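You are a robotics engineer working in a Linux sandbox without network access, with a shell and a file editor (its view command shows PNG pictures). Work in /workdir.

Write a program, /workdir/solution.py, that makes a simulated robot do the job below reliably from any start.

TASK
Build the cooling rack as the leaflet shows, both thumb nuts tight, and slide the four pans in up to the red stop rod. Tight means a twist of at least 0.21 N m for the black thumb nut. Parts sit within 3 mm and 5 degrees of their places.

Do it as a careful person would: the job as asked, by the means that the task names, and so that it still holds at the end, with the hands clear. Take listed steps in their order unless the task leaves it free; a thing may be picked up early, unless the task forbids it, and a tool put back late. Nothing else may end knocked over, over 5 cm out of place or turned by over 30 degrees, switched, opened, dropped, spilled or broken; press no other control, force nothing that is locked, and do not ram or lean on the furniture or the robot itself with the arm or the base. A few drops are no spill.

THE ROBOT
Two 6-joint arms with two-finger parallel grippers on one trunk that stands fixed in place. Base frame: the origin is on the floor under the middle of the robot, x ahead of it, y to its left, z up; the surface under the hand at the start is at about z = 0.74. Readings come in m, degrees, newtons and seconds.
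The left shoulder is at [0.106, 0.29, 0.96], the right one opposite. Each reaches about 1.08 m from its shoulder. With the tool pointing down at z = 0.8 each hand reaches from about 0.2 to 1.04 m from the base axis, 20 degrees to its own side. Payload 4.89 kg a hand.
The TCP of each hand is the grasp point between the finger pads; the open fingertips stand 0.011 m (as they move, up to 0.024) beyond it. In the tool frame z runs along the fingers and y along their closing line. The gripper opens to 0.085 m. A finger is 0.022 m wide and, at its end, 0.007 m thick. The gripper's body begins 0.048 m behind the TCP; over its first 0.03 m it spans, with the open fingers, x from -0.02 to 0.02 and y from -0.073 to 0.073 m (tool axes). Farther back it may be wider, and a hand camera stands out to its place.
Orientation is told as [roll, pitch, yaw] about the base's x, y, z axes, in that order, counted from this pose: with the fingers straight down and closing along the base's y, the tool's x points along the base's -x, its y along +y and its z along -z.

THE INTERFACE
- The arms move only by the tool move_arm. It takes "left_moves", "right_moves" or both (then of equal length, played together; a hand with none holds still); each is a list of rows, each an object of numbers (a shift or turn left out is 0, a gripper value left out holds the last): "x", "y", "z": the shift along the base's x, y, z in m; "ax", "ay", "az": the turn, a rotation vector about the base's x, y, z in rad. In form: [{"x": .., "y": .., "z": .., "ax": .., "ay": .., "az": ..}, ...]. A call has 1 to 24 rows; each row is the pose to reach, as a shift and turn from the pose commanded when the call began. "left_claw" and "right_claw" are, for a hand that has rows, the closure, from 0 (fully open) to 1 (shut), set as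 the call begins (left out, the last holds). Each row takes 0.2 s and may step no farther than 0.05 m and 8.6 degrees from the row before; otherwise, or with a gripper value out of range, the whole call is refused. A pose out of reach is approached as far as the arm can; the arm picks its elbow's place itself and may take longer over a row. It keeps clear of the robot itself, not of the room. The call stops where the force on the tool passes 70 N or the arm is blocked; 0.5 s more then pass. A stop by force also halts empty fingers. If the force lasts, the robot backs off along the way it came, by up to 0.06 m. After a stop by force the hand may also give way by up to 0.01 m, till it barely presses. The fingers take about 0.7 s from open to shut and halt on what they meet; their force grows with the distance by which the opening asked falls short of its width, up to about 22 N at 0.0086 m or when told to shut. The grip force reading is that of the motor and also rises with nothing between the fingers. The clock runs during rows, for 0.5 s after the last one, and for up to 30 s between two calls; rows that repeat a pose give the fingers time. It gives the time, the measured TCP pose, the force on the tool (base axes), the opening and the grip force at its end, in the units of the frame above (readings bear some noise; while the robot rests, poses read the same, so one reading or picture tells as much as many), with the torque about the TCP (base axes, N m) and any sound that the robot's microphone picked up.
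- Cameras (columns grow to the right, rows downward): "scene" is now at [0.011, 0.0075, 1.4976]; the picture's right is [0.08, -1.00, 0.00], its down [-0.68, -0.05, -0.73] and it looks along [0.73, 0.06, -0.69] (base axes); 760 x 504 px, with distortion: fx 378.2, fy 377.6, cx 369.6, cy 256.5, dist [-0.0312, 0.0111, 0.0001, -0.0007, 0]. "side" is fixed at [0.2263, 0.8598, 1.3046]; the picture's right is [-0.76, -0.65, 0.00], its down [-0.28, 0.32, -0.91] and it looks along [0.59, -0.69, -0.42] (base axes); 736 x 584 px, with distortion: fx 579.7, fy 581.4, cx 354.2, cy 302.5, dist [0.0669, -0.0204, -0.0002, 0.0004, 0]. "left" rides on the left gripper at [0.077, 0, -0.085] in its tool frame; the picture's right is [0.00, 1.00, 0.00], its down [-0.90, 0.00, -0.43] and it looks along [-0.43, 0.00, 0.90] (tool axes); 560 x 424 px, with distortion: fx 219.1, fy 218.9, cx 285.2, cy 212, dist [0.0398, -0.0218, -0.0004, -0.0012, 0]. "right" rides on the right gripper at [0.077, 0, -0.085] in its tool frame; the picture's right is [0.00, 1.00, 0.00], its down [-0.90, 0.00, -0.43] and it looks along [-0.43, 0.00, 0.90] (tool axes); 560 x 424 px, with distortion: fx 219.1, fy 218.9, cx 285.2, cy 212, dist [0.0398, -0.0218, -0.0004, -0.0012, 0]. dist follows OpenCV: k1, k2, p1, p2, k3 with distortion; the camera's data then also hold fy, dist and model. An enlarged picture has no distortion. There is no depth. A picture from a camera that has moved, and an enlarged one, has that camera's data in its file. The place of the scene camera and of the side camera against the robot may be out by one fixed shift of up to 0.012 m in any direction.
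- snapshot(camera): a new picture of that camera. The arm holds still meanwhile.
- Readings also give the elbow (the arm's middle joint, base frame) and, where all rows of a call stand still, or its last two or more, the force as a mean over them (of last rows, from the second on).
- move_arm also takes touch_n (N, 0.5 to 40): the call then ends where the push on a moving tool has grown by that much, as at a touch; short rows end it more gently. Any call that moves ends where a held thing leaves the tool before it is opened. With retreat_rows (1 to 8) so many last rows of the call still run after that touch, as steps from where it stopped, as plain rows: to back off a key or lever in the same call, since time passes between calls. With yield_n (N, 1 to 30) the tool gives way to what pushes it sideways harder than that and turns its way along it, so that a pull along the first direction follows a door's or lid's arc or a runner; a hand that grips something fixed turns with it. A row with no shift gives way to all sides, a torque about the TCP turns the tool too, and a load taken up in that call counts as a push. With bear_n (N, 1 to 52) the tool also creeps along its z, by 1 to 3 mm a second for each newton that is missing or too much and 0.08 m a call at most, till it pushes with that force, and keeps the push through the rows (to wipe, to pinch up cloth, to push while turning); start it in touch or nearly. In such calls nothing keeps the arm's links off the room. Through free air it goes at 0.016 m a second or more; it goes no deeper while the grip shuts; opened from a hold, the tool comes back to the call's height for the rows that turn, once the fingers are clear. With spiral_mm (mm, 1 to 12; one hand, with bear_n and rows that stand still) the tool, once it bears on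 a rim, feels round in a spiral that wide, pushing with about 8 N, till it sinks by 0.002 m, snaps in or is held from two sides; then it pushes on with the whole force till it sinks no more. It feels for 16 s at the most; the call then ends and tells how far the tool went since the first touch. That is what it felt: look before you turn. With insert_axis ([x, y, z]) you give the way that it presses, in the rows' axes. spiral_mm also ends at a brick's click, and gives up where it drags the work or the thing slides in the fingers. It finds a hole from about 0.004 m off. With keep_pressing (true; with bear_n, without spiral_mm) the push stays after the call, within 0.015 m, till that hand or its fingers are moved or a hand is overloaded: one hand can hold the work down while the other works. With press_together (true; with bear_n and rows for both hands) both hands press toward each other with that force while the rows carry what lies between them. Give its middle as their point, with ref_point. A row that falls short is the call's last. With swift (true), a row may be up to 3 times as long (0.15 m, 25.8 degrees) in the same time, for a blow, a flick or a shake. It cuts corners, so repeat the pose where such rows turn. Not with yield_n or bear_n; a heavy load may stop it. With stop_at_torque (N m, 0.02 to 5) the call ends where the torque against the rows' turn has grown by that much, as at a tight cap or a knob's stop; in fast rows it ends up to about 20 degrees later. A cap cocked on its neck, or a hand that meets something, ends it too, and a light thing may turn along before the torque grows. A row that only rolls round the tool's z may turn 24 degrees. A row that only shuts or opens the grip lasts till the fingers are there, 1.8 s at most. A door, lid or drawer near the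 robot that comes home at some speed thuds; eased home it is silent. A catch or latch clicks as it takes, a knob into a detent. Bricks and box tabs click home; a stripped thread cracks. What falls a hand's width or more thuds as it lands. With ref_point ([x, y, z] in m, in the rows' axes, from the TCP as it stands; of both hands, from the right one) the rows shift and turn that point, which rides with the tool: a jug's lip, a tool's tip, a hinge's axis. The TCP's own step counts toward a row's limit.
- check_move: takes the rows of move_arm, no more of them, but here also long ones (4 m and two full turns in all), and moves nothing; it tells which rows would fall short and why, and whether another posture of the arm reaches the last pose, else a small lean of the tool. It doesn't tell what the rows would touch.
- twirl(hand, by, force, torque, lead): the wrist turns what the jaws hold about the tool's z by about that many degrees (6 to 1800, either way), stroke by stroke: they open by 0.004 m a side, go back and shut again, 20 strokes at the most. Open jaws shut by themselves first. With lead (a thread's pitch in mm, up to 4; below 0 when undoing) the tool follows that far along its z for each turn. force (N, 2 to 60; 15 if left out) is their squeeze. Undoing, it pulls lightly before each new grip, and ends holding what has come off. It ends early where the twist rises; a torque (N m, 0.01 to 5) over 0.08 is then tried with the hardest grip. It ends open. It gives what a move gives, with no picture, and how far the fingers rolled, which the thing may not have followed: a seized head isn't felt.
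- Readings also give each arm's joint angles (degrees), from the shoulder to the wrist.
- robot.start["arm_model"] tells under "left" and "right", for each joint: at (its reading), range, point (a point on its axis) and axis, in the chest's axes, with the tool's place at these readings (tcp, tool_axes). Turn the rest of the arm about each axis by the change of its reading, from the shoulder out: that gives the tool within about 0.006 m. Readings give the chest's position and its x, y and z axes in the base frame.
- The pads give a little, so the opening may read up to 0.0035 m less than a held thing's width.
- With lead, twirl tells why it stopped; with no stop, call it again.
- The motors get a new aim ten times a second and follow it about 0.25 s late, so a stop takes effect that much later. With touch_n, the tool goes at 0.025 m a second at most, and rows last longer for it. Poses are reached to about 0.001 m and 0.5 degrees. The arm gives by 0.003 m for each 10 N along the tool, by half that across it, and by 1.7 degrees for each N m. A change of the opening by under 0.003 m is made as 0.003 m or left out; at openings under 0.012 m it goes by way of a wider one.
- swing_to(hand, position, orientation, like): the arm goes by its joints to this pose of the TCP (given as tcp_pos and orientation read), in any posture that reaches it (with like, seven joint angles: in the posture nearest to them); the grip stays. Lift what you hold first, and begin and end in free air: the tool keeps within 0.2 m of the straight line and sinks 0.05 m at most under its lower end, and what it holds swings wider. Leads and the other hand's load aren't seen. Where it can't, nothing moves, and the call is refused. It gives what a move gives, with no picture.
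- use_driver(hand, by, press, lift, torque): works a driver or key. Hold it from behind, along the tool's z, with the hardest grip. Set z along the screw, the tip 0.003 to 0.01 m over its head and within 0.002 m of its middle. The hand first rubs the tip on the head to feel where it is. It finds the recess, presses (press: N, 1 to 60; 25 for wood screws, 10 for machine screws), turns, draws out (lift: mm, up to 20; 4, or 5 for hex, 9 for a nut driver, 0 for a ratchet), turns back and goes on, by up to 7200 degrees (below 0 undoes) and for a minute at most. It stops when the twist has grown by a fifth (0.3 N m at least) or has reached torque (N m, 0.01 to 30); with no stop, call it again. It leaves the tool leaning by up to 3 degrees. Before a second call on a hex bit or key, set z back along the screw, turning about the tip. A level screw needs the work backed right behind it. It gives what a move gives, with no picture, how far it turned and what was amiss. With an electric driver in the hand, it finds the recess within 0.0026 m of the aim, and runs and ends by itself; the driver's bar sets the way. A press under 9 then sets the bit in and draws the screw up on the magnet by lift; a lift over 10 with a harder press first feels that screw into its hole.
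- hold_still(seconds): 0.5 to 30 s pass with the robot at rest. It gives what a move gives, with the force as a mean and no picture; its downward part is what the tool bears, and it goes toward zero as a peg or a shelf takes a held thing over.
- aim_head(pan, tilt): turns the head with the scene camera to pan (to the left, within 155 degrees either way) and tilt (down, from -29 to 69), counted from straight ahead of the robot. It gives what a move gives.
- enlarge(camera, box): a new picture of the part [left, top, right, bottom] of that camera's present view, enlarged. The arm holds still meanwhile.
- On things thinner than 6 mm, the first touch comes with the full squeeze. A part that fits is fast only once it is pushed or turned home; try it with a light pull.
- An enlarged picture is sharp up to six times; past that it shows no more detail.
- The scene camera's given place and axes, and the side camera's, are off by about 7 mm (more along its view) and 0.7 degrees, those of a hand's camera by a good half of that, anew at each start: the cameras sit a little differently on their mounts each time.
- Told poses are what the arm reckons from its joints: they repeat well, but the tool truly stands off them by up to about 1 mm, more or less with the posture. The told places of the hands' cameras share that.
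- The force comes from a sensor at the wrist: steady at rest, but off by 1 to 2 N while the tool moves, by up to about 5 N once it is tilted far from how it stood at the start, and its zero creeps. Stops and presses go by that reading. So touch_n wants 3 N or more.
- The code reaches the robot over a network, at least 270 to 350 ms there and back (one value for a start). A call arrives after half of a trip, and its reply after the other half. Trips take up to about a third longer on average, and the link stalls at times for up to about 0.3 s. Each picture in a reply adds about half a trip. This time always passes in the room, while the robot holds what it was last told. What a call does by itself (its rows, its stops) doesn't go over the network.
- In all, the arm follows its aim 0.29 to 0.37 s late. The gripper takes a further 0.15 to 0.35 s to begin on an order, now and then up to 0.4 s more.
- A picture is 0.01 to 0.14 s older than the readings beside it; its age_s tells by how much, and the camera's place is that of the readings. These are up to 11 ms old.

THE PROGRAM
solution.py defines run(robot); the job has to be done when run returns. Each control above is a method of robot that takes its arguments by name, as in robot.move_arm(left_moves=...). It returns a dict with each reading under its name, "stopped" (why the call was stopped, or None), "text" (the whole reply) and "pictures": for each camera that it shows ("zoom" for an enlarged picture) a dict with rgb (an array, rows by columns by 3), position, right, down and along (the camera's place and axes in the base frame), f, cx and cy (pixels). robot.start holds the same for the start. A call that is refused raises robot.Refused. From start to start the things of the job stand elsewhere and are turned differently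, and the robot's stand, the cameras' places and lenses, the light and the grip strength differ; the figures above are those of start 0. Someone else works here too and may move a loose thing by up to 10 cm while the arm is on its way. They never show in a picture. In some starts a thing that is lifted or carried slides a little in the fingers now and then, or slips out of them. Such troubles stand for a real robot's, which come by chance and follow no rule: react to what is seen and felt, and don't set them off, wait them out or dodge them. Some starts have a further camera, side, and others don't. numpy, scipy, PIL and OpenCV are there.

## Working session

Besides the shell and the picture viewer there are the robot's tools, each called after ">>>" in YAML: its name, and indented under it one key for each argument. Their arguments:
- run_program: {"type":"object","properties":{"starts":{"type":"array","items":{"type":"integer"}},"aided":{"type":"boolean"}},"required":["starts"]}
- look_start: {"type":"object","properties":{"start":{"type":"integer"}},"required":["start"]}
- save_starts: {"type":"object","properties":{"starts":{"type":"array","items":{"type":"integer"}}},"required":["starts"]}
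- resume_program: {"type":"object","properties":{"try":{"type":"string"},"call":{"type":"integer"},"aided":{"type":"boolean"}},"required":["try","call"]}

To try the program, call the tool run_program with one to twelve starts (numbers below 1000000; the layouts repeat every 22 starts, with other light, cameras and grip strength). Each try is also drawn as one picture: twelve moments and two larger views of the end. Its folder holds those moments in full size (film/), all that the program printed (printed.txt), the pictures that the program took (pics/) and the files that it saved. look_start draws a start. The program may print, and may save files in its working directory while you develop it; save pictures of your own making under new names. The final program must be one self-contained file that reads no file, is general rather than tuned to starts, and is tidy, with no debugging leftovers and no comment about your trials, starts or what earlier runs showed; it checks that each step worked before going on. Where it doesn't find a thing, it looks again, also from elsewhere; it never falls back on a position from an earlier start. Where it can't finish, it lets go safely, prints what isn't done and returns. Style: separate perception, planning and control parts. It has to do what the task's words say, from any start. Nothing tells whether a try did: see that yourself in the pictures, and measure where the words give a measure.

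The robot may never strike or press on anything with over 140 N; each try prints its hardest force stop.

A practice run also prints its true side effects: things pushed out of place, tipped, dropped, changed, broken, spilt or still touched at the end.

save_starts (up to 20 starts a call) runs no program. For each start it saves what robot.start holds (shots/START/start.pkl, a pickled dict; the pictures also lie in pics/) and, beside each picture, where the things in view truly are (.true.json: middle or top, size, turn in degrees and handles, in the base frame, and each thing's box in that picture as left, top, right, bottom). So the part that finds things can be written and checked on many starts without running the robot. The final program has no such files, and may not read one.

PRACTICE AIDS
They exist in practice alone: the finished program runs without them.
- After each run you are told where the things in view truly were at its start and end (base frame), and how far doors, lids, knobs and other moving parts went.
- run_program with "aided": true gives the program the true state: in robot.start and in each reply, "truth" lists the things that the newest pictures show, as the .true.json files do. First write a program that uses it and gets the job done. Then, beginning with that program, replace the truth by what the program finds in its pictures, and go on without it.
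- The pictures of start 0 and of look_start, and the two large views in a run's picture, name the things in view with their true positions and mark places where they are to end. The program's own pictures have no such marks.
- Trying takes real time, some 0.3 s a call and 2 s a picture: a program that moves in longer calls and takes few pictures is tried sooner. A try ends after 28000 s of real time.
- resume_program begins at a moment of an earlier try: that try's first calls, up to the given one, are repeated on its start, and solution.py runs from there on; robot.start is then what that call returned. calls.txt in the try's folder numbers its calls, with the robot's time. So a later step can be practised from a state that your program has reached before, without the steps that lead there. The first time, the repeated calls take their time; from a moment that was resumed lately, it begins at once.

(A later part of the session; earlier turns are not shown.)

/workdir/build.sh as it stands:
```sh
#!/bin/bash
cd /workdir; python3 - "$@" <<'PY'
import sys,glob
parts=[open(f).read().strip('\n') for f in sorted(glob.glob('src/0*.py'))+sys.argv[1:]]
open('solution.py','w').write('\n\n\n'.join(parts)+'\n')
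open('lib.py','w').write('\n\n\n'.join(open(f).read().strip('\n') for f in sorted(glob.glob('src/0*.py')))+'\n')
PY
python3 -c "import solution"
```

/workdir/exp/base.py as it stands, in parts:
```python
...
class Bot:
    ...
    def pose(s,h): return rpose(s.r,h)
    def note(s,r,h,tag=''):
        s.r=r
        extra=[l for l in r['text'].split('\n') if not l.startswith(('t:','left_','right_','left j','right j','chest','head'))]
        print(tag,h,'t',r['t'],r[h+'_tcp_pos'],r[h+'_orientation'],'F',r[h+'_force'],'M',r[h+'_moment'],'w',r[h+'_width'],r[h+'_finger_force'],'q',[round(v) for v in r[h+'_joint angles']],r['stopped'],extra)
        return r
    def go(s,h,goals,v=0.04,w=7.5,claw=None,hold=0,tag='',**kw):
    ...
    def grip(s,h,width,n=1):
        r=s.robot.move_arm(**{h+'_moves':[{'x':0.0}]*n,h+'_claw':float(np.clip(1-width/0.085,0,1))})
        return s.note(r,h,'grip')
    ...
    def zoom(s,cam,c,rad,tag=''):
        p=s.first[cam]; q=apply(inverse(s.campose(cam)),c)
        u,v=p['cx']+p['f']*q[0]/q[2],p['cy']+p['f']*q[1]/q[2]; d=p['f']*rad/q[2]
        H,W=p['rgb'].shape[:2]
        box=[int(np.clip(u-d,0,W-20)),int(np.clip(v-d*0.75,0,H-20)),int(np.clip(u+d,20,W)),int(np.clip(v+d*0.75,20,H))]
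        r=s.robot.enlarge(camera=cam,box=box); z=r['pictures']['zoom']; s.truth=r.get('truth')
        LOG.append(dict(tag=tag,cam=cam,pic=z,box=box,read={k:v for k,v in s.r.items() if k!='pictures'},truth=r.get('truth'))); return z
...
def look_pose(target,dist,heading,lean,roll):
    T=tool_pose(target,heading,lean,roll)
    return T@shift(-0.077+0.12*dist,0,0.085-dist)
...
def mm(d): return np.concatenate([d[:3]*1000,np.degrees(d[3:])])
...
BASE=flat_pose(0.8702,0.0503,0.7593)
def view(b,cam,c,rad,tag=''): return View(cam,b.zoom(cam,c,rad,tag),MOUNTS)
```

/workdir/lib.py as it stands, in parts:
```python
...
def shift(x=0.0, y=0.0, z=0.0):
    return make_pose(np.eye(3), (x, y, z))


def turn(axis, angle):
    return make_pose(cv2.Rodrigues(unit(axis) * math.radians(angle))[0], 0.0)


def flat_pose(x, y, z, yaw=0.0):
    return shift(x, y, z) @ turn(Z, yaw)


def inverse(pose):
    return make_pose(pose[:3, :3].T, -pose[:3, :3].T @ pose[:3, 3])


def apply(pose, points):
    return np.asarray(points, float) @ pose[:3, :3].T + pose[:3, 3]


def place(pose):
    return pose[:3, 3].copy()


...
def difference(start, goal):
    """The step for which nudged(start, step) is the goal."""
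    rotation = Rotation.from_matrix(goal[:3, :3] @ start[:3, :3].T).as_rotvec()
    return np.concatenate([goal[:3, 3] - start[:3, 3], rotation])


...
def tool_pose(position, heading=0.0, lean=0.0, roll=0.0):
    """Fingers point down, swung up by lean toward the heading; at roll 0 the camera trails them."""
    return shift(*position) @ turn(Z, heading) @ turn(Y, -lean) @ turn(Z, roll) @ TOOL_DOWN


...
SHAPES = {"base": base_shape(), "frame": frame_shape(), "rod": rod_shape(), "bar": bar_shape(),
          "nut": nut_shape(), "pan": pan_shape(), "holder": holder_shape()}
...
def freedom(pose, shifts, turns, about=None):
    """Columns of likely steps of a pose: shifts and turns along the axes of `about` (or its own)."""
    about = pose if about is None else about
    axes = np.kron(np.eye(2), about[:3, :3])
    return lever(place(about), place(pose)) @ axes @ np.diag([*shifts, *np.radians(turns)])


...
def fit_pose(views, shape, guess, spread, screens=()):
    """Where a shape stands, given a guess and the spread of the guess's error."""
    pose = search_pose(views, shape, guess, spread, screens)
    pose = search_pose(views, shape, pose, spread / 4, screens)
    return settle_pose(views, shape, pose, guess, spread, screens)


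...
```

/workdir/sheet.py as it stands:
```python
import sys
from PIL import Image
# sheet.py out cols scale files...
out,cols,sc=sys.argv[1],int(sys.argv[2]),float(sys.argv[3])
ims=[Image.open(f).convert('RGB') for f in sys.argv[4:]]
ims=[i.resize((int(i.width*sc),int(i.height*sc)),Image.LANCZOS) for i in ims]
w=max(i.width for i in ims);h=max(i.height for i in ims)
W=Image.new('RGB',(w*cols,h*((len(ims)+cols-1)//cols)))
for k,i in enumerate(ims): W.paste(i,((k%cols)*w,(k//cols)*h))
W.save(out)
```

View /workdir/pics/c.png

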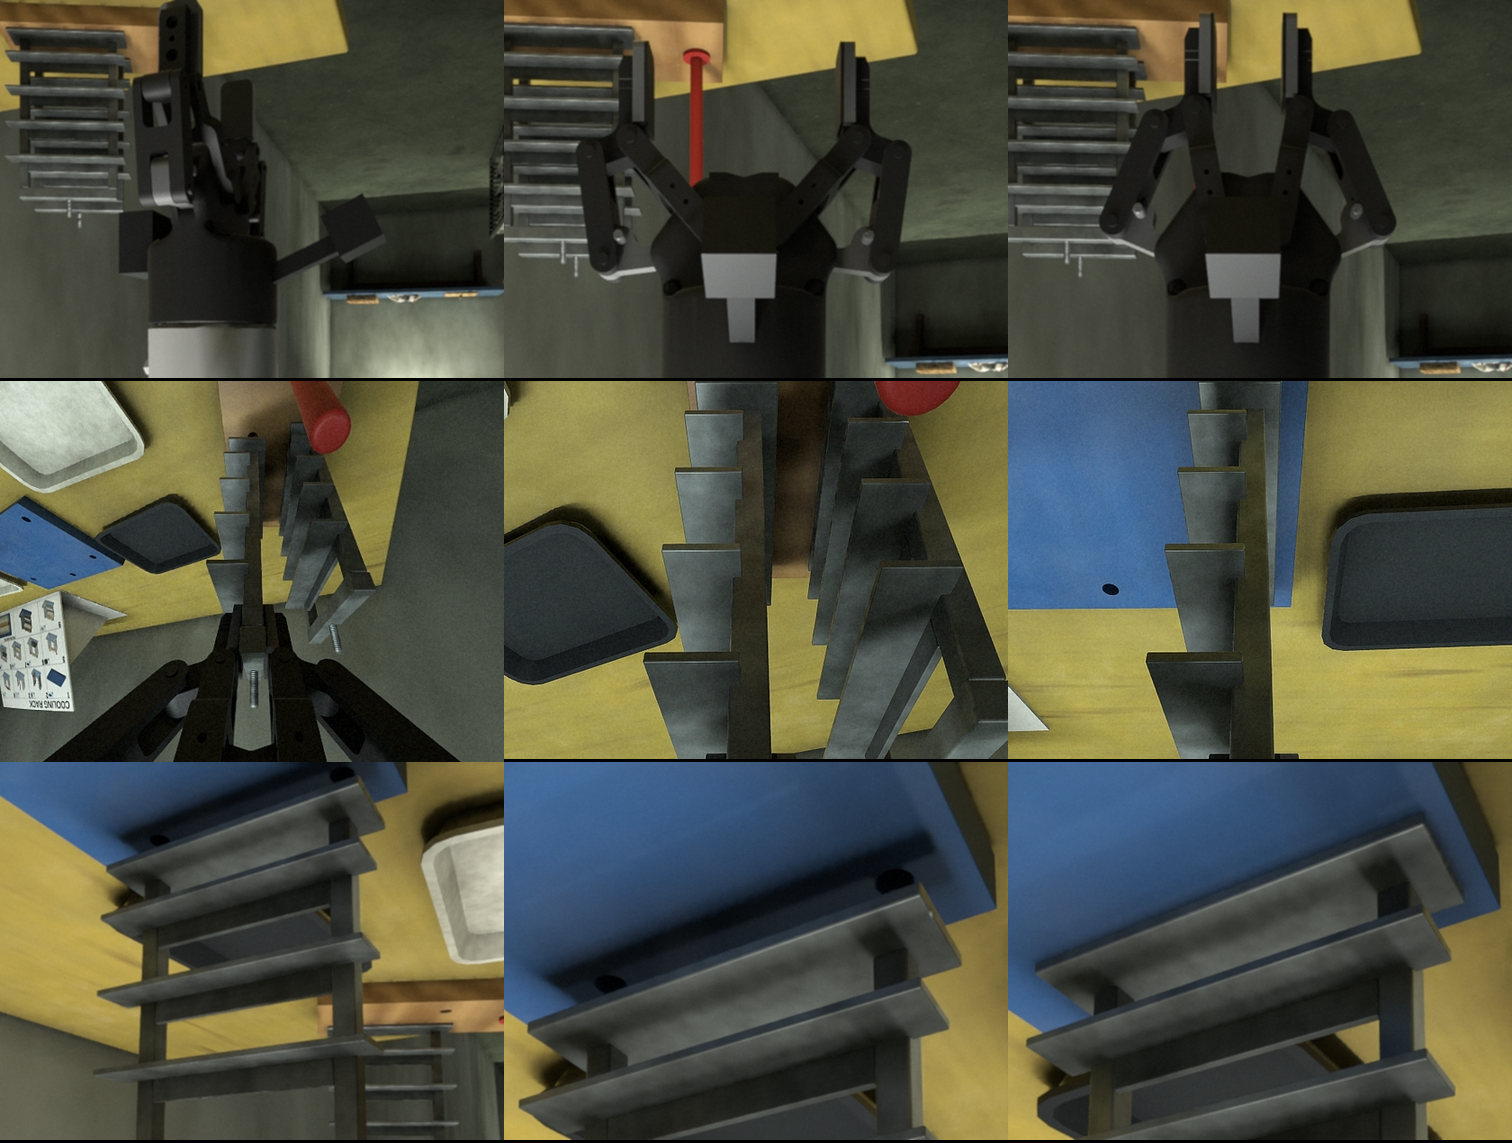

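```bash
cd /workdir
cat >> exp/base.py <<'EOF'
def held(b,h,kind,H,cams,c,rad,sp=([.002,.001,.002],[1,1.5,1]),scr=()):
    P=b.pose(h)@H
    vs=[view(b,k,apply(P,c),rad,'held'+kind) for k in cams]
    sp=freedom(P,*sp,b.pose(h))
    for v in (vs if len(vs)>1 else [])+[None]:
        f=fit_pose([v] if v else vs,SHAPES[kind],P,sp,scr); print('held',kind,v and v.camera,mm(difference(P,f.pose)),round(f.share,2),f.count)
    return inverse(b.pose(h))@f.pose
def seen(b,cam,kind,P,c,rad,sp=([.001,.001,.001],[.5,.5,.5]),scr=()):
    f=fit_pose([view(b,cam,apply(P,c),rad,'seen'+kind)],SHAPES[kind],P,freedom(P,*sp),scr); print('seen',kind,cam,mm(difference(P,f.pose)),round(f.share,2),f.count); return f.pose
def up(z,T): return shift(0,0,z)@T
EOF
sed -i "s/,r\['stopped'\],extra)/,[e[:230] for e in extra])/; s/'q',\[round(v) for v in r\[h+'_joint angles'\]\],/'el',r[h+'_joint angles'][3],/" exp/base.py
cat > exp/e3.py <<'EOF'
def main(b):
    b.first=pickle.load(open('/workdir/shots/0/start.pkl','rb'))['pictures']
    T=b.pose('left')
    b.go('left',T,hold=4,bear_n=15,tag='press')
    b.grip('left',0.03)
    b.go('left',T@shift(0,0,-0.08))
    L=BASE@shift(-0.01,0.1,0); R=BASE@shift(-0.01,-0.1,0)@turn(Z,180)
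    seen(b,'left','frame',L,(0,0,.1),.15)
    b.go('right',tool_pose((0.62,-0.25,1.05),90,30))
    F=flat_pose(.9126,.5469,.7612,-23.1)
    G=tool_pose((-0.035,0,0.177),0,30); G2=tool_pose((0.035,0,0.177),180,30)
    b.go('left',[up(0.1,T),up(0.1,F@G)]); b.go('left',F@G,v=0.015); b.grip('left',0)
    T=b.pose('left'); H=inverse(T)@F
    b.go('left',up(0.03,T),v=0.005)
    M=flat_pose(0.68,0.05,0.8,-90)
    b.go('left',[F@shift(0,-0.12,0.04)@inverse(H),flat_pose(0.7,0.3,0.8,-45)@inverse(H),M@inverse(H)],v=0.025)
    H=held(b,'left','frame',H,['left'],(0,0,.05),.12); M=b.pose('left')@H
    b.go('right',M@G2@shift(0,0,-0.06),claw=0.6)
    M=seen(b,'right','frame',M,(0,0,.1),.15)
    b.go('right',M@G2,v=0.012); b.grip('right',0); b.grip('left',0.035)
    H=inverse(b.pose('right'))@M
    b.go('left',[b.pose('left')@shift(0,0,-0.08),tool_pose((0.65,0.45,1.02),10,45)])
    H=held(b,'right','frame',H,['right'],(0,0,.05),.12)
    b.go('right',[flat_pose(0.7,-0.05,0.8,180)@inverse(H),up(0.04,R)@inverse(H),up(0.025,R)@inverse(H)],v=0.025)
    H=held(b,'right','frame',H,['right'],(0,0,.05),.12)
    b.go('right',up(0.018,R)@inverse(H)); b.go('right',up(-0.003,R)@inverse(H),v=0.002,touch_n=6)
    print('seat',mm(difference(R,b.pose('right')@H)))
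    T=b.pose('right'); b.grip('right',0.03); b.go('right',T@shift(0,0,-0.08))
    seen(b,'right','frame',R,(0,0,.1),.15)
    Bar=flat_pose(.7947,-.3433,.7397,-91.7); GB=tool_pose((0,-0.015,0.036),90,25)
    b.go('right',[tool_pose((0.72,-0.3,1.02),0,25),up(0.06,Bar@GB)],claw=0.55)
    Rod=flat_pose(.788,.561,.7612); GR=tool_pose((0,0,0.155),0,45)
    b.go('left',Rod@GR@shift(0,0,-0.07)); Rod=seen(b,'left','rod',Rod,(0,0,.08),.11,([.002,.002,.0005],[.5,.5,0]))
    b.go('left',Rod@GR,v=0.015); b.grip('left',0); T=b.pose('left'); H=inverse(T)@Rod
    b.go('left',up(0.03,T),v=0.005); S=BASE@shift(0.063,0,0)
    b.go('left',[flat_pose(0.7,0.3,0.8)@inverse(H),flat_pose(0.72,0.05,0.8)@inverse(H),up(0.04,S)@inverse(H),up(0.025,S)@inverse(H)],v=0.03)
    H=held(b,'left','rod',H,['left'],(0,0,.05),.09)
    b.go('left',up(0.018,S)@inverse(H)); b.go('left',up(-0.003,S)@inverse(H),v=0.002,touch_n=6)
    print('seat',mm(difference(S,b.pose('left')@H)))
    T=b.pose('left'); b.grip('left',0.03); b.go('left',[T@shift(0,0,-0.08),tool_pose((0.75,0.1,1.08),0,45),look_pose((0.86,0.07,0.96),0.28,-25,60,0)])
    L=seen(b,'left','frame',L,(0,0,.15),.1); R=seen(b,'left','frame',R,(0,0,.15),.1)
    Bar=seen(b,'right','bar',Bar,(0,-0.02,0),.16)
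    b.go('right',Bar@GB,v=0.015); b.grip('right',0); T=b.pose('right'); H=inverse(T)@Bar
    S=BASE@shift(-0.01,0,0.185)
    b.go('right',[up(0.26,T),up(0.05,S)@inverse(H),up(0.03,S)@inverse(H)],v=0.03)
    H=held(b,'right','bar',H,['right','left'],(0,-0.03,0),.16)
    b.go('right',up(0.023,S)@inverse(H)); b.go('right',up(-0.003,S)@inverse(H),v=0.002,touch_n=5)
    print('seat',mm(difference(S,b.pose('right')@H)))
    b.zoom('left',place(S),0.15)
EOF
./build.sh exp/base.py exp/e3.py
```

```text
(no output)
```

>>> resume_program:
  try: "runs/005_start0"
  call: 43

```text
start 0: the program ran to its end; ended at 168 s after 49 calls; force stops 0; side effects: cooler bar is still touched; picture: runs/006_start0/film.png
truly, at the start (base frame, m): side frame middle [0.91, 0.541, 0.857], turned -113.0 degrees; side frame middle [0.886, 0.485, 0.857], turned -113.0 degrees; red stop rod middle [0.788, 0.561, 0.838], turned -23.0 degrees; wooden top bar middle [0.796, -0.344, 0.754], turned -2.0 degrees; black bun pan middle [0.697, -0.132, 0.75], turned -84.0 degrees; silver bun pan middle [0.859, -0.212, 0.75], turned -94.0 degrees; black bun pan middle [0.936, 0.291, 0.75], turned -87.0 degrees; silver bun pan middle [0.74, 0.315, 0.75], turned -95.0 degrees; black thumb nut middle [0.887, -0.474, 0.747], turned 11.0 degrees; black thumb nut middle [0.791, -0.414, 0.747], turned 110.0 degrees; wooden frame holder middle [0.866, 0.528, 0.751], turned -113.0 degrees
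truly, at the end (base frame, m): side frame middle [0.86, -0.044, 0.855], turned 90.0 degrees; side frame middle [0.86, 0.144, 0.855], turned -90.0 degrees; red stop rod middle [0.933, 0.05, 0.836], turned -24.0 degrees; wooden top bar middle [0.86, 0.05, 0.959], turned 90.0 degrees; black bun pan middle [0.697, -0.132, 0.75], turned -84.0 degrees; silver bun pan middle [0.859, -0.212, 0.75], turned -94.0 degrees; black bun pan middle [0.936, 0.291, 0.75], turned -87.0 degrees; silver bun pan middle [0.74, 0.315, 0.75], turned -95.0 degrees; black thumb nut middle [0.887, -0.474, 0.747], turned 11.0 degrees; black thumb nut middle [0.791, -0.414, 0.747], turned 110.0 degrees; blue rack base middle [0.87, 0.05, 0.75], turned -90.0 degrees; leaflet middle [1.082, -0.303, 0.873], turned -88.0 degrees
0.4] F [0.0, 0.5, 1.9] M [-0.01, 0.16, -0.05] w 0.0117 21.7 el 106.6 []
 err [ 0.1 -0.1  0.4] [-0.   0.   0.1] left t 133.5 [0.7887, 0.5608, 0.9466] [-0.2, -44.7, 0.5] F [0.3, -0.3, 0.3] M [0.07, 0.1, -0.01] w 0.0117 22.5 el 105.8 []
 err [ 0.3 -0.2  0.1] [ 0.   0.1 -0.4] left t 140.9 [0.9331, 0.0499, 0.9395] [-0.2, -44.8, 0.0] F [0.3, 0.3, 1.0] M [-0.02, 0.15, -0.03] w 0.0117 21.4 el 58.0 []
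held rod None [-0.33 -0.47 -0.09 -0.06  0.14 -0.01] 0.99 89
 err [ 0.2  0.6 -0.8] [ 0.1 -0.2  0.3] left t 142.5 [0.933, 0.051, 0.9317] [-0.1, -45.2, 0.6] F [0.2, 0.2, 0.7] M [-0.02, 0.11, -0.04] w 0.0117 22.0 el 58.5 []
 err [ 0.  -0.3  2.6] [-0.   0.  -0.3] left t 145.6 [0.9328, 0.0501, 0.9141] [-0.2, -45.0, 0.1] F [0.8, 0.8, 4.3] M [-0.01, -0.01, -0.04] w 0.0117 21.9 el 58.9 []
seat [-0.03 -0.36 -0.41 -0.01  0.03 -0.31]
grip left t 147.1 [0.9322, 0.05, 0.9119] [-0.2, -45.0, 0.1] F [0.2, 0.1, 1.5] M [0.01, 0.14, 0.01] w 0.0304 0.0 el 59.1 []
 err [-0.1 -0.3  0.4] [-0.1  0.2  0.2] left t 150.4 [0.7265, 0.1319, 1.0955] [-0.4, -59.9, -24.5] F [-0.8, 0.4, 0.8] M [0.02, 0.03, -0.04] w 0.0304 0.0 el 108.3 []
seen frame left [-0.15  0.54  0.02  0.31  0.04 -0.04] 0.87 359
seen frame left [-0.22 -0.15 -0.5   0.16  0.08 -0.47] 0.83 512
seen bar right [ 0.67 -0.38 -0.61  0.02 -0.21 -0.03] 0.86 146
 err [-0.3 -0.2 -0.5] [ 0.2  0.2 -0.3] right t 153.8 [0.7799, -0.3434, 0.7745] [0.2, -25.0, -2.1] F [-0.2, 0.3, 0.3] M [-0.04, 0.01, 0.0] w 0.0381 0.1 el 101.5 []
grip right t 155.5 [0.7799, -0.3433, 0.7746] [0.2, -25.0, -2.0] F [-0.2, 0.3, 0.0] M [-0.04, 0.01, 0.0] w 0.0161 21.9 el 101.5 []
 err [-0.6 -0.3 -0.1] [-0.1 -0.1 -0.1] right t 161.1 [0.8597, 0.0347, 1.0098] [0.0, -24.7, 89.7] F [-0.5, 0.3, -0.1] M [-0.08, -0.05, -0.04] w 0.0161 21.8 el 18.2 []
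held bar right [ 0.47  0.4  -0.03 -0.38 -0.09 -0.14] 0.7 133
held bar left [ 0.52  0.57 -0.08 -0.26  0.48 -0.13] 0.93 215
held bar None [ 0.44  0.5   0.02 -0.27  0.5  -0.13] 0.85 348
 err [0.  0.5 0.1] [-0.1 -0.   0.2] right t 163.3 [0.8596, 0.0348, 1.0029] [-0.4, -25.0, 90.3] F [-1.0, -0.1, 0.0] M [-0.02, -0.13, -0.05] w 0.0161 22.0 el 21.3 []
 err [ 0.2 -0.1  3. ] [ 0.  -0.1  0.1] right t 167.3 [0.8598, 0.0342, 0.9798] [-0.5, -25.1, 90.3] F [-0.9, -0.2, 0.7] M [0.08, -0.07, -0.04] w 0.0161 22.2 el 26.2 ["stopped in row 14 (right hand): the force on the tool changed by as much as was asked; the commanded pose now lies on the row's line, as far along as the tool got"]
seat [ 0.27 -0.06  0.04  0.04 -0.1   0.15]
real 120.11317276954651
```

```bash
cd /workdir; head -22 runs/006_start0/printed.txt | cut -c1-190 | grep -v '^ err'; cat > exp/e4.py <<'EOF'
def main(b):
    b.first=pickle.load(open('/workdir/shots/0/start.pkl','rb'))['pictures']
    T=b.pose('right'); b.grip('right',0.045)
    N=flat_pose(.7898,-.4135,.7397); G=tool_pose((0,0,0.026))
    b.go('right',[T@shift(0,0,-0.06),tool_pose((0.75,-0.3,1.03)),up(0.07,N@G)])
    N=seen(b,'right','nut',N,(0,0,.007),.03,([.001,.001,.0003],[0,0,0]))
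    b.go('right',N@G,v=0.015); b.grip('right',0); T=b.pose('right')
    N=flat_pose(0.68,0.09,.7397)
    b.go('right',[up(0.05,T),up(0.05,N@G),up(0.005,N@G)]); b.go('right',up(-0.002,N@G),v=0.002,touch_n=3); b.grip('right',0.045)
    b.go('right',[up(0.1,N@G),tool_pose((0.62,-0.1,1.0)),look_pose((0.86,0.15,0.96),0.33,50,80,0)])
    b.go('left',[tool_pose((0.65,0.15,1.0)),up(0.07,N@G)],claw=0.47)
    N=seen(b,'left','nut',N,(0,0,.007),.03,([.001,.001,.0003],[0,0,0]))
    b.go('left',N@G,v=0.015); b.grip('left',0); T=b.pose('left'); H=inverse(T)@N
    S=BASE@shift(-0.01,0.1,0.205)
    b.go('left',[up(0.25,T),up(0.02,S)@inverse(H),up(0.01,S)@inverse(H)])
    H=held(b,'left','nut',H,['left'],(0,0,.01),.025,([.001,.001,.0003],[.3,.3,0]))
    b.go('left',up(0.003,S)@inverse(H)); b.zoom('right',place(S),0.03)
    b.go('left',up(-0.012,S)@inverse(H),v=0.001,touch_n=3)
    print('seat',mm(difference(S,b.pose('left')@H))); b.zoom('right',place(S),0.03)
    for by in (360,720,1800):
        r=b.robot.twirl(hand='left',by=by,lead=1.0,torque=0.05); b.note(r,'left'); print(r['text'].split('head pan')[1:], r['stopped'],[ (k,v) for k,v in r.items() if k not in b.robot.start])
        print('seat',mm(difference(S,b.pose('left')@H))); b.zoom('right',place(S),0.03)
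EOF
./build.sh exp/base.py exp/e4.py; tail -2 runs/006_start0/calls.txt
```

```text
press err [ 1.6 -0.2  0.5] [-0.  -0.3 -0. ] left t 70.7 [0.8263, 0.1497, 0.9369] [0.3, -30.6, -0.2] F [-6.5, 1.2, 10.7] M [-0.03, 0.21, -0.02] w 0.0117 22.2 el 82.6 []
grip left t 73.0 [0.8262, 0.1497, 0.9369] [0.3, -30.6, -0.2] F [0.1, 0.6, 1.4] M [-0.08, 0.09, -0.05] w 0.0299 0.0 el 82.8 []
seen frame left [-0.1  -0.46 -0.53 -0.05  0.18 -0.2 ] 1.0 310
grip left t 85.2 [0.8806, 0.56, 0.9382] [-0.1, -30.4, -23.0] F [0.3, -0.2, 0.7] M [0.12, -0.04, 0.0] w 0.0117 22.0 el 75.8 []
held frame None [-0.75  0.65 -0.22  0.25  0.23 -0.13] 0.99 208
seen frame right [-0.41  1.69 -0.28 -0.35  0.02  0.64] 0.91 319
grip right t 100.5 [0.679, 0.0166, 0.9772] [0.2, -30.1, 90.1] F [-1.2, -0.2, 1.0] M [-0.04, -0.03, -0.05] w 0.0117 22.5 el 81.2 []
grip left t 102.2 [0.679, 0.0846, 0.9771] [-0.1, -30.5, -90.0] F [-1.2, 0.4, -0.2] M [-0.05, -0.1, 0.07] w 0.0352 0.0 el 88.9 []
held frame None [-0.29 -1.13 -0.96 -0.41 -0.01  0.79] 0.92 198
held frame None [-0.75  0.31 -0.12 -0.06 -0.01 -0.17] 0.97 202
91 167.3 s move_arm
92 167.6 s enlarge
```

>>> resume_program:
  try: "runs/006_start0"
  call: 92

```text
start 0: the program ran to its end; ended at 213 s after 26 calls; force stops 0; side effects: none; picture: runs/007_start0/film.png
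truly, at the start (base frame, m): side frame middle [0.91, 0.541, 0.857], turned -113.0 degrees; side frame middle [0.886, 0.485, 0.857], turned -113.0 degrees; red stop rod middle [0.788, 0.561, 0.838], turned -23.0 degrees; wooden top bar middle [0.796, -0.344, 0.754], turned -2.0 degrees; black bun pan middle [0.697, -0.132, 0.75], turned -84.0 degrees; silver bun pan middle [0.859, -0.212, 0.75], turned -94.0 degrees; black bun pan middle [0.936, 0.291, 0.75], turned -87.0 degrees; silver bun pan middle [0.74, 0.315, 0.75], turned -95.0 degrees; black thumb nut middle [0.887, -0.474, 0.747], turned 11.0 degrees; black thumb nut middle [0.791, -0.414, 0.747], turned 110.0 degrees; wooden frame holder middle [0.866, 0.528, 0.751], turned -113.0 degrees
truly, at the end (base frame, m): side frame middle [0.86, -0.044, 0.855], turned 90.0 degrees; side frame middle [0.86, 0.144, 0.855], turned -90.0 degrees; red stop rod middle [0.933, 0.05, 0.836], turned -24.0 degrees; wooden top bar middle [0.86, 0.05, 0.959], turned 90.0 degrees; black bun pan middle [0.697, -0.132, 0.75], turned -84.0 degrees; silver bun pan middle [0.859, -0.212, 0.75], turned -94.0 degrees; black bun pan middle [0.936, 0.291, 0.75], turned -87.0 degrees; silver bun pan middle [0.74, 0.315, 0.75], turned -95.0 degrees; black thumb nut middle [0.887, -0.474, 0.747], turned 11.0 degrees; black thumb nut middle [0.687, 0.059, 0.747], turned 120.0 degrees; blue rack base middle [0.87, 0.05, 0.75], turned -90.0 degrees
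1326, 1.0952] [-0.8, -59.8, -24.3] F [-0.3, 3.4, 2.7] M [-0.02, 0.12, -0.15] w 0.0449 0.1 el 108.4 ['left hand out of reach, approached as far as the arm can: row 1 (row 1: the arm would meet the other arm; short by 0.014 m and 3.0 degrees)']
grip left t 193.9 [0.7267, 0.1317, 1.0942] [-1.0, -59.8, -24.1] F [-0.6, 0.6, 1.2] M [0.06, 0.07, -0.08] w 0.0 16.3 el 108.4 []
 err [-0.1 -0.  -0.1] [ 0.   0.1 -0. ] left t 197.4 [0.9068, 0.192, 1.3287] [-1.0, -59.7, -24.1] F [-0.8, 0.6, 1.6] M [0.05, 0.13, -0.04] w 0.0 16.1 el 53.9 []
held nut None [0. 0. 0. 0. 0. 0.] 0.0 0
 err [-0.3  0.1  0.3] [-0.  -0.   0.1] left t 199.1 [0.9066, 0.1921, 1.3221] [-1.0, -59.8, -24.0] F [-0.3, 0.4, 1.5] M [0.07, 0.15, -0.04] w 0.0 16.1 el 55.1 []
 err [ 0.6 -0.   0.3] [-0. -0.  0.] left t 203.7 [0.9075, 0.192, 1.3071] [-1.0, -59.8, -24.1] F [-0.8, 0.6, 1.5] M [0.04, 0.11, -0.06] w 0.0 15.4 el 57.3 []
seat [  0.6  -0.  -11.7  -0.   -0.    0. ]
 left t 206.5 [0.9075, 0.192, 1.3071] [-1.0, -59.8, -24.1] F [-0.4, 0.5, 1.2] M [0.04, 0.12, -0.06] w 0.0 15.9 el 57.3 ['fingers rolled: 0.0', 'strokes: 0', 'stopped: the jaws are shut, and hold nothing']
[', tilt: [4.4, 43.3]\nfingers rolled: 0.0\nstrokes: 0\nstopped: the jaws are shut, and hold nothing'] the jaws are shut, and hold nothing [('left_mean force', [-0.64, 0.45, 1.27]), ('right_mean force', [-0.11, 0.36, -0.09]), ('fingers rolled', 0.0), ('strokes', 0)]
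seat [  0.6  -0.  -11.7  -0.   -0.    0. ]
 left t 209.4 [0.9075, 0.192, 1.3071] [-1.0, -59.8, -24.1] F [-0.5, 0.4, 1.3] M [0.04, 0.11, -0.05] w 0.0 15.3 el 57.3 ['fingers rolled: 0.0', 'strokes: 0', 'stopped: the jaws are shut, and hold nothing']
[', tilt: [4.4, 43.3]\nfingers rolled: 0.0\nstrokes: 0\nstopped: the jaws are shut, and hold nothing'] the jaws are shut, and hold nothing [('left_mean force', [-0.64, 0.41, 1.27]), ('right_mean force', [-0.14, 0.35, -0.09]), ('fingers rolled', 0.0), ('strokes', 0)]
seat [  0.6  -0.  -11.7  -0.   -0.    0. ]
 left t 212.2 [0.9075, 0.192, 1.3071] [-1.0, -59.8, -24.1] F [-0.5, 0.2, 0.9] M [0.05, 0.07, -0.02] w 0.0 16.0 el 57.3 ['fingers rolled: 0.0', 'strokes: 0', 'stopped: the jaws are shut, and hold nothing']
[', tilt: [4.4, 43.3]\nfingers rolled: 0.0\nstrokes: 0\nstopped: the jaws are shut, and hold nothing'] the jaws are shut, and hold nothing [('left_mean force', [-0.63, 0.4, 1.25]), ('right_mean force', [-0.15, 0.33, -0.09]), ('fingers rolled', 0.0), ('strokes', 0)]
seat [  0.6  -0.  -11.7  -0.   -0.    0. ]
real 47.760215282440186
```

```bash
cd /workdir
sed -i "s/    T=b.pose('right'); b.grip('right',0.045)/    b.go('left',tool_pose((0.6,0.45,1.08))); T=b.pose('right'); b.grip('right',0.045)/; s/; print(r\['text'\].split.*$//; s/look_pose((0.86,0.15,0.96),0.33,50,80,0)/look_pose((0.86,0.15,0.96),0.36,65,80,0)/" exp/e4.py; ./build.sh exp/base.py exp/e4.py
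```

```text
(no output)
```

>>> resume_program:
  try: "runs/006_start0"
  call: 92

```text
start 0: the program ran to its end; ended at 371 s after 26 calls; force stops 0; side effects: none; picture: runs/008_start0/film.png
truly, at the start (base frame, m): side frame middle [0.91, 0.541, 0.857], turned -113.0 degrees; side frame middle [0.886, 0.485, 0.857], turned -113.0 degrees; red stop rod middle [0.788, 0.561, 0.838], turned -23.0 degrees; wooden top bar middle [0.796, -0.344, 0.754], turned -2.0 degrees; black bun pan middle [0.697, -0.132, 0.75], turned -84.0 degrees; silver bun pan middle [0.859, -0.212, 0.75], turned -94.0 degrees; black bun pan middle [0.936, 0.291, 0.75], turned -87.0 degrees; silver bun pan middle [0.74, 0.315, 0.75], turned -95.0 degrees; black thumb nut middle [0.887, -0.474, 0.747], turned 11.0 degrees; black thumb nut middle [0.791, -0.414, 0.747], turned 110.0 degrees; wooden frame holder middle [0.866, 0.528, 0.751], turned -113.0 degrees
truly, at the end (base frame, m): side frame middle [0.86, -0.044, 0.855], turned 90.0 degrees; side frame middle [0.86, 0.144, 0.855], turned -90.0 degrees; red stop rod middle [0.933, 0.05, 0.836], turned -24.0 degrees; wooden top bar middle [0.86, 0.05, 0.959], turned 90.0 degrees; black bun pan middle [0.697, -0.132, 0.75], turned -84.0 degrees; silver bun pan middle [0.859, -0.212, 0.75], turned -94.0 degrees; black bun pan middle [0.936, 0.291, 0.75], turned -87.0 degrees; silver bun pan middle [0.74, 0.315, 0.75], turned -95.0 degrees; black thumb nut middle [0.887, -0.474, 0.747], turned 11.0 degrees; black thumb nut middle [0.86, 0.15, 0.96], turned -46.0 degrees; blue rack base middle [0.87, 0.05, 0.75], turned -90.0 degrees; wooden frame holder middle [0.866, 0.528, 0.751], turned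 -113.0 degrees; leaflet middle [1.082, -0.303, 0.873], turned -88.0 degrees
1] w 0.026 21.8 el 63.9 []
 err [0.5 0.2 2. ] [-0.1  0.  -0.1] right t 187.5 [0.6805, 0.0902, 0.7657] [-0.1, 0.0, -0.1] F [0.1, -0.1, 0.9] M [0.02, 0.02, 0.01] w 0.026 21.2 el 63.8 ["stopped in row 4 (right hand): the force on the tool changed by as much as was asked; the commanded pose now lies on the row's line, as far along as the tool got"]
grip right t 189.4 [0.6805, 0.0902, 0.7657] [-0.1, 0.0, 0.4] F [-0.2, 0.4, 0.1] M [-0.05, -0.03, 0.02] w 0.0451 0.0 el 63.8 []
 err [-0.4 -0.5 -0.4] [-0.1  0.4  0.2] right t 195.3 [0.7476, -0.0906, 1.0406] [1.7, -79.8, 63.5] F [-2.3, -1.1, 1.4] M [-0.16, 0.1, -0.22] w 0.0451 0.0 el 97.0 []
 err [-0.2  0.   0.2] [-0.2 -0.   0.1] left t 198.8 [0.6798, 0.09, 0.8359] [-0.2, 0.0, 0.1] F [0.0, -0.1, 0.9] M [0.02, 0.0, 0.02] w 0.0455 0.2 el 85.4 []
seen nut left [1.45 0.91 0.45 0.   0.   0.  ] 1.0 81
 err [-0.   0.2  0.1] [0.3 0.  0.1] left t 201.1 [0.6814, 0.0911, 0.7663] [0.3, 0.0, 0.1] F [0.1, 0.0, 0.8] M [0.02, 0.0, 0.03] w 0.0455 0.1 el 87.0 []
grip left t 203.1 [0.6813, 0.0911, 0.7664] [0.3, 0.0, 0.1] F [0.0, -0.2, 1.2] M [0.04, 0.0, 0.03] w 0.026 22.0 el 87.1 []
 err [ 0.1 -0.1 -0.5] [0. 0. 0.] left t 206.7 [0.8602, 0.1504, 1.0] [0.3, 0.0, 0.1] F [-0.6, -0.2, 1.3] M [0.03, -0.1, 0.03] w 0.026 22.0 el 31.5 []
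held nut None [-0.21  0.36  0.14  0.38  0.2   0.  ] 0.94 80
 err [-0.3 -0.   0.8] [-0.1  0.2  0. ] left t 208.2 [0.8599, 0.1503, 0.9942] [-0.2, 0.0, 0.1] F [-0.3, -0.8, 0.9] M [0.1, -0.05, 0.03] w 0.026 22.5 el 33.1 []
 err [-0.7 -0.1  7. ] [-0.   0.1  0. ] left t 211.8 [0.8595, 0.1502, 0.9854] [-0.1, -0.1, 0.1] F [-0.8, -0.3, 0.3] M [0.11, -0.06, 0.02] w 0.026 21.5 el 34.7 ["stopped in row 11 (left hand): the force on the tool changed by as much as was asked; the commanded pose now lies on the row's line, as far along as the tool got"]
seat [-0.72 -0.11 -5.01 -0.02  0.1   0.  ]
 left t 244.1 [0.8599, 0.1499, 0.9844] [-0.6, -0.6, 0.0] F [-0.3, -0.2, 0.5] M [0.04, -0.06, 0.0] w 0.0392 0.1 el 36.1 ['fingers rolled: 360.0', 'strokes: 4']
seat [-0.09 -0.64 -6.01 -0.51 -0.4  -0.1 ]
 left t 305.5 [0.8596, 0.1517, 0.9836] [-0.7, -0.6, 0.0] F [-0.3, -0.1, 1.5] M [0.02, -0.05, 0.0] w 0.0392 0.0 el 36.6 ['fingers rolled: 720.0', 'strokes: 6']
seat [-0.39  1.11 -6.81 -0.61 -0.4  -0.1 ]
 left t 370.2 [0.8571, 0.1525, 0.9832] [0.9, 0.7, -159.7] F [-0.8, -0.1, 1.6] M [0.02, -0.12, -0.01] w 0.0392 0.0 el 38.4 ['fingers rolled: 880.0', 'strokes: 6']
seat [  -2.58    1.92   -7.2     1.5    -1.15 -159.79]
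real 337.72485089302063
```

```bash
cd /workdir; P=runs/008_start0/pics; python3 sheet.py pics/c.png 3 0.7 $(ls $P/*zoom.png | tail -6); tail -12 runs/008_start0/calls.txt | tr '\n' ';'; python3 -c "
import pickle
L=pickle.load(open('runs/008_start0/log.pkl','rb')); print([l for l in L[-1]['read']['text'].split('\n') if not l.startswith('right')])"
```

```text
107 206.7 s move_arm;108 207.0 s enlarge;109 208.2 s move_arm;110 208.5 s enlarge;111 211.8 s move_arm;112 212.1 s enlarge;113 244.1 s twirl;114 244.4 s enlarge;115 305.5 s twirl;116 305.8 s enlarge;117 370.2 s twirl;118 370.5 s enlarge;['t: 370.2', 'left_tcp_pos: [0.8571, 0.1525, 0.9832]', 'left_orientation: [0.9, 0.7, -159.7]', 'left_force: [-0.8, -0.1, 1.6]', 'left_mean force: [-0.58, 0.01, 1.67]', 'left_moment: [0.02, -0.12, -0.01]', 'left_width: 0.0392', 'left_finger_force: 0.0', 'left_joint angles: [9.2, 51.6, 0.0, 38.4, 91.1, 89.5, -150.5]', 'left_elbow: [0.388, 0.3599, 1.224]', 'chest position: [-0.0001, 0.0001, 0.9601]', 'chest axes: [[1.0, 0.0, 0.0], [0.0, 1.0, 0.0], [0.0, 0.0, 1.0]]', 'head pan, tilt: [4.4, 43.3]', 'fingers rolled: 880.0', 'strokes: 6']
```

View /workdir/pics/c.png

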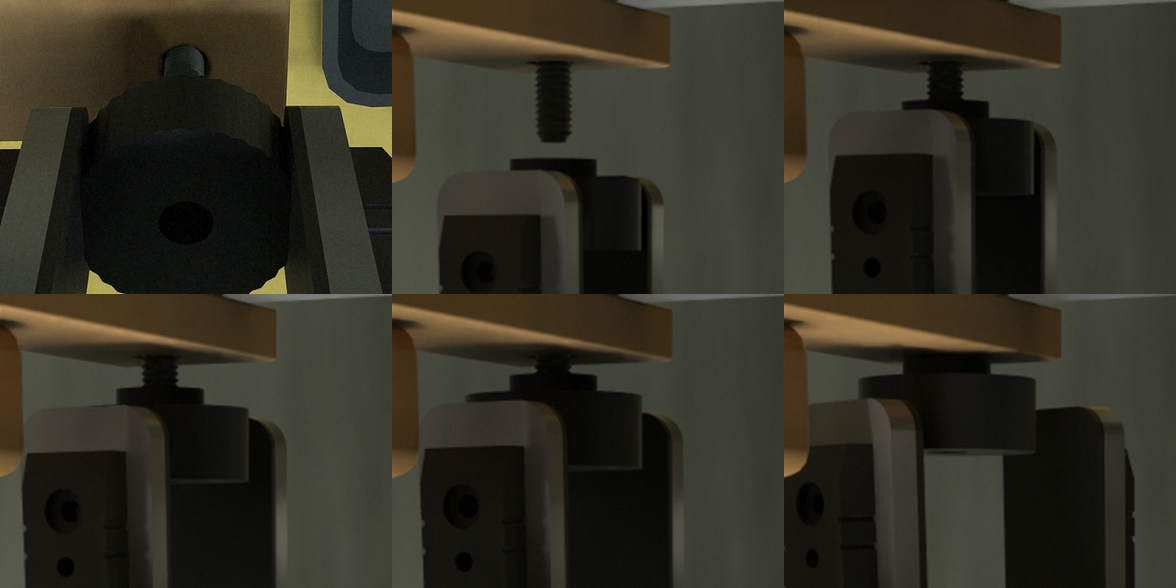

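```bash
cd /workdir
cat > exp/e5.py <<'EOF'
def main(b):
    b.first=pickle.load(open('/workdir/shots/0/start.pkl','rb'))['pictures']
    S=BASE@shift(-0.01,0.1,0.193)
    b.go('right',[tool_pose((0.62,-0.2,1.05)),tool_pose((0.75,-0.4,1.0))])
    b.go('left',[up(0.01,b.pose('left')),S@tool_pose((0,0,0.04),-60),S@tool_pose((0,0,0.0265),-60)],w=8.4)
    b.note(b.robot.hold_still(seconds=0.5),'left','open')
    b.grip('left',0); b.note(b.robot.hold_still(seconds=0.5),'left','shut')
    for k in range(1,15):
        r=b.robot.move_arm(left_moves=[{'az':-math.radians(4)}]*2); b.r=r; print(k*4,r['left_orientation'][2],r['left_moment'],r['left_force'])
        if abs(r['left_moment'][2])>0.36: break
    for k in range(3): print(b.robot.hold_still(seconds=0.5)['left_moment'])
    b.grip('left',0.04)
    b.go('left',[up(0.05,b.pose('left')),tool_pose((0.65,0.3,1.05)),look_pose((0.86,-0.05,0.96),0.45,-55,80,0)])
    N=flat_pose(.886,-.4735,.7397); G=tool_pose((0,0,0.0055),0,15)@shift(0,0,-0.0235)
    b.go('right',up(0.07,N@G))
    N=seen(b,'right','nut',N,(0,0,.007),.03,([.001,.001,.0003],[0,0,0]))
    b.go('right',N@G,v=0.015); b.grip('right',0); T=b.pose('right'); H=inverse(T)@N
    S=BASE@shift(-0.01,-0.1,0.205)@turn(Z,25)
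    b.go('right',[up(0.25,T),up(0.03,S)@inverse(H),up(0.012,S)@inverse(H)])
    H=held(b,'right','nut',H,['right'],(0,0,.01),.025,([.001,.001,.0003],[.3,.3,0]))
    b.go('right',up(0.003,S)@inverse(H))
    b.go('right',up(-0.008,S)@inverse(H),v=0.001,touch_n=3)
    print('seat',mm(difference(S,b.pose('right')@H)))
    G=inverse(H); z=-0.005; a=0; cur=b.pose('right')
    def arc(a0,a1,z0,z1,step,**kw):
        nonlocal cur
        n=math.ceil(abs(a1-a0)/step); P=[S@flat_pose(0,0,z0+(z1-z0)*(k+1)/n,a0+(a1-a0)*(k+1)/n)@G for k in range(n)]
        r=b.robot.move_arm(right_moves=[dict(zip(('x','y','z','ax','ay','az'),map(float,difference(cur,q)))) for q in P],**kw); b.r=r
        cur=b.pose('right') if r['stopped'] else P[-1]
        print(a1,r['t'],mm(difference(P[-1],b.pose('right'))),r['right_force'],r['right_moment'],r['right_width'],r['right_joint angles'][3],r['stopped'],'reach' in r['text']); return r
    for k in range(22):
        z1=z-0.00125*(a+65)/360
        r=arc(a,-65,z,z1,8.3,stop_at_torque=0.15); z=z1
        if r['stopped']: break
        b.grip('right',0.038); a=65
        arc(-65,65,z,z,17,swift=True); b.robot.move_arm(right_moves=[{'x':0.0}],right_claw=1.0)
        if k in(0,6,12): b.zoom('left',place(S),0.04)
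    b.zoom('left',place(S),0.04)
    for k in range(3): print(b.robot.hold_still(seconds=0.5)['right_moment'])
    b.grip('right',0.04); b.go('right',[up(0.05,b.pose('right')),tool_pose((0.65,-0.3,1.05))])
EOF
./build.sh exp/base.py exp/e5.py
```

```text
(no output)
```

>>> resume_program:
  try: "runs/008_start0"
  call: 118

```text
start 0: the program ran to its end; ended at 622 s after 111 calls; force stops 0; side effects: none; picture: runs/009_start0/film.png
truly, at the start (base frame, m): side frame middle [0.91, 0.541, 0.857], turned -113.0 degrees; side frame middle [0.886, 0.485, 0.857], turned -113.0 degrees; red stop rod middle [0.788, 0.561, 0.838], turned -23.0 degrees; wooden top bar middle [0.796, -0.344, 0.754], turned -2.0 degrees; black bun pan middle [0.697, -0.132, 0.75], turned -84.0 degrees; silver bun pan middle [0.859, -0.212, 0.75], turned -94.0 degrees; black bun pan middle [0.936, 0.291, 0.75], turned -87.0 degrees; silver bun pan middle [0.74, 0.315, 0.75], turned -95.0 degrees; black thumb nut middle [0.887, -0.474, 0.747], turned 11.0 degrees; black thumb nut middle [0.791, -0.414, 0.747], turned 110.0 degrees; wooden frame holder middle [0.866, 0.528, 0.751], turned -113.0 degrees
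truly, at the end (base frame, m): side frame middle [0.86, -0.044, 0.855], turned 90.0 degrees; side frame middle [0.86, 0.144, 0.855], turned -90.0 degrees; red stop rod middle [0.933, 0.05, 0.836], turned -24.0 degrees; wooden top bar middle [0.86, 0.05, 0.959], turned 90.0 degrees; black bun pan middle [0.697, -0.132, 0.75], turned -84.0 degrees; silver bun pan middle [0.859, -0.212, 0.75], turned -94.0 degrees; black bun pan middle [0.936, 0.291, 0.75], turned -87.0 degrees; silver bun pan middle [0.74, 0.315, 0.75], turned -95.0 degrees; black thumb nut middle [0.86, -0.05, 0.96], turned 49.0 degrees; black thumb nut middle [0.86, 0.15, 0.96], turned -102.0 degrees; blue rack base middle [0.87, 0.05, 0.75], turned -90.0 degrees
4] M [0.01, -0.06, 0.03] w 0.0385 0.1 el 33.2 []
65 556.9 [ 0.79  0.09 -0.2  -0.03  0.11  0.13] [-0.5, 0.7, 0.2] [-0.09, -0.04, -0.02] 0.0385 31.5 None False
-65 564.1 [ 0.59  0.06 -0.35  0.23  0.24  0.  ] [0.2, -0.4, -0.1] [-0.03, 0.0, 0.03] 0.0268 33.2 None False
grip right t 565.6 [0.8551, -0.0454, 0.9805] [0.0, -15.0, -40.0] F [0.0, 0.0, -0.4] M [-0.01, -0.01, 0.01] w 0.0381 0.0 el 33.3 []
65 568.1 [ 0.79  0.79 -0.35 -0.23  0.02  0.  ] [-0.3, 0.6, 0.2] [-0.06, -0.04, -0.03] 0.0381 31.5 None False
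-65 575.6 [ 0.09 -0.24 -0.9   0.16  0.17  0.2 ] [0.9, -0.2, 0.5] [-0.04, -0.03, 0.02] 0.0275 33.7 None False
grip right t 577.0 [0.8547, -0.0456, 0.9795] [0.0, -15.0, -39.8] F [-0.1, 0.3, -0.3] M [-0.03, -0.01, 0.0] w 0.0385 0.0 el 33.6 []
65 579.7 [ 0.39  0.19 -1.2  -0.23  0.21 -0.04] [-0.9, 0.5, 0.2] [-0.07, -0.12, -0.03] 0.0385 31.5 None False
-65 585.4 [ 0.29 -0.24 -0.95  0.09  0.23 -0.02] [0.8, -0.6, 0.2] [-0.1, -0.08, 0.03] 0.0275 33.4 None False
grip right t 586.9 [0.8549, -0.0457, 0.979] [0.3, -14.7, -40.1] F [-0.1, 0.3, -0.4] M [-0.04, -0.04, -0.01] w 0.0381 0.1 el 33.8 []
65 589.4 [ 0.39  0.79 -0.05  0.07  0.11  0.23] [-0.5, 0.3, 0.5] [-0.05, -0.06, -0.03] 0.0381 31.8 None False
-65 594.9 [ 0.39  0.06 -0.4   0.02  0.15 -0.12] [1.1, -0.5, 0.2] [-0.05, 0.02, 0.01] 0.0279 33.3 None False
grip right t 596.4 [0.8549, -0.0455, 0.9791] [0.2, -14.7, -40.2] F [0.0, 0.3, -0.6] M [-0.04, -0.02, 0.01] w 0.0381 0.0 el 33.6 []
65 598.9 [ 0.19  0.19 -0.4  -0.03  0.21  0.06] [-0.8, 0.5, 0.1] [-0.06, -0.11, -0.04] 0.0381 32.2 None False
-65 605.0 [ 0.49 -0.04 -0.75  0.16  0.17  0.  ] [0.3, -0.5, -0.2] [0.01, -0.01, 0.05] 0.0279 33.6 None False
grip right t 606.5 [0.855, -0.0455, 0.9783] [0.0, -15.0, -40.2] F [0.0, 0.1, -0.2] M [-0.01, 0.0, 0.0] w 0.0381 0.1 el 33.5 []
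65 609.0 [ 0.29  0.39 -0.55 -0.03  0.21  0.16] [-1.7, 0.6, 0.2] [-0.07, -0.23, -0.08] 0.0381 31.9 None False
-65 611.8 [  5.39 -11.24  -0.6    0.25   0.39 120.98] [-0.6, 0.7, 0.0] [-0.05, -0.11, -0.06] 0.0273 36.7 stopped in row 3 (right hand): the torque grew by the amount asked; the commanded pose is now the measured one False
[-0.07, -0.11, -0.07]
[-0.04, -0.12, -0.07]
[-0.06, -0.11, -0.07]
grip right t 617.9 [0.8599, -0.0564, 0.978] [0.3, -15.0, 81.0] F [-0.8, 0.5, -0.2] M [-0.05, -0.12, -0.05] w 0.0405 0.0 el 36.7 []
 err [ 0.   0.1 -0.6] [ 0.   0.  -0.3] right t 621.4 [0.65, -0.2999, 1.0494] [0.0, 0.0, -0.3] F [0.1, 1.1, -0.3] M [-0.15, 0.03, -0.01] w 0.0405 0.1 el 87.8 []
real 471.82203340530396
```

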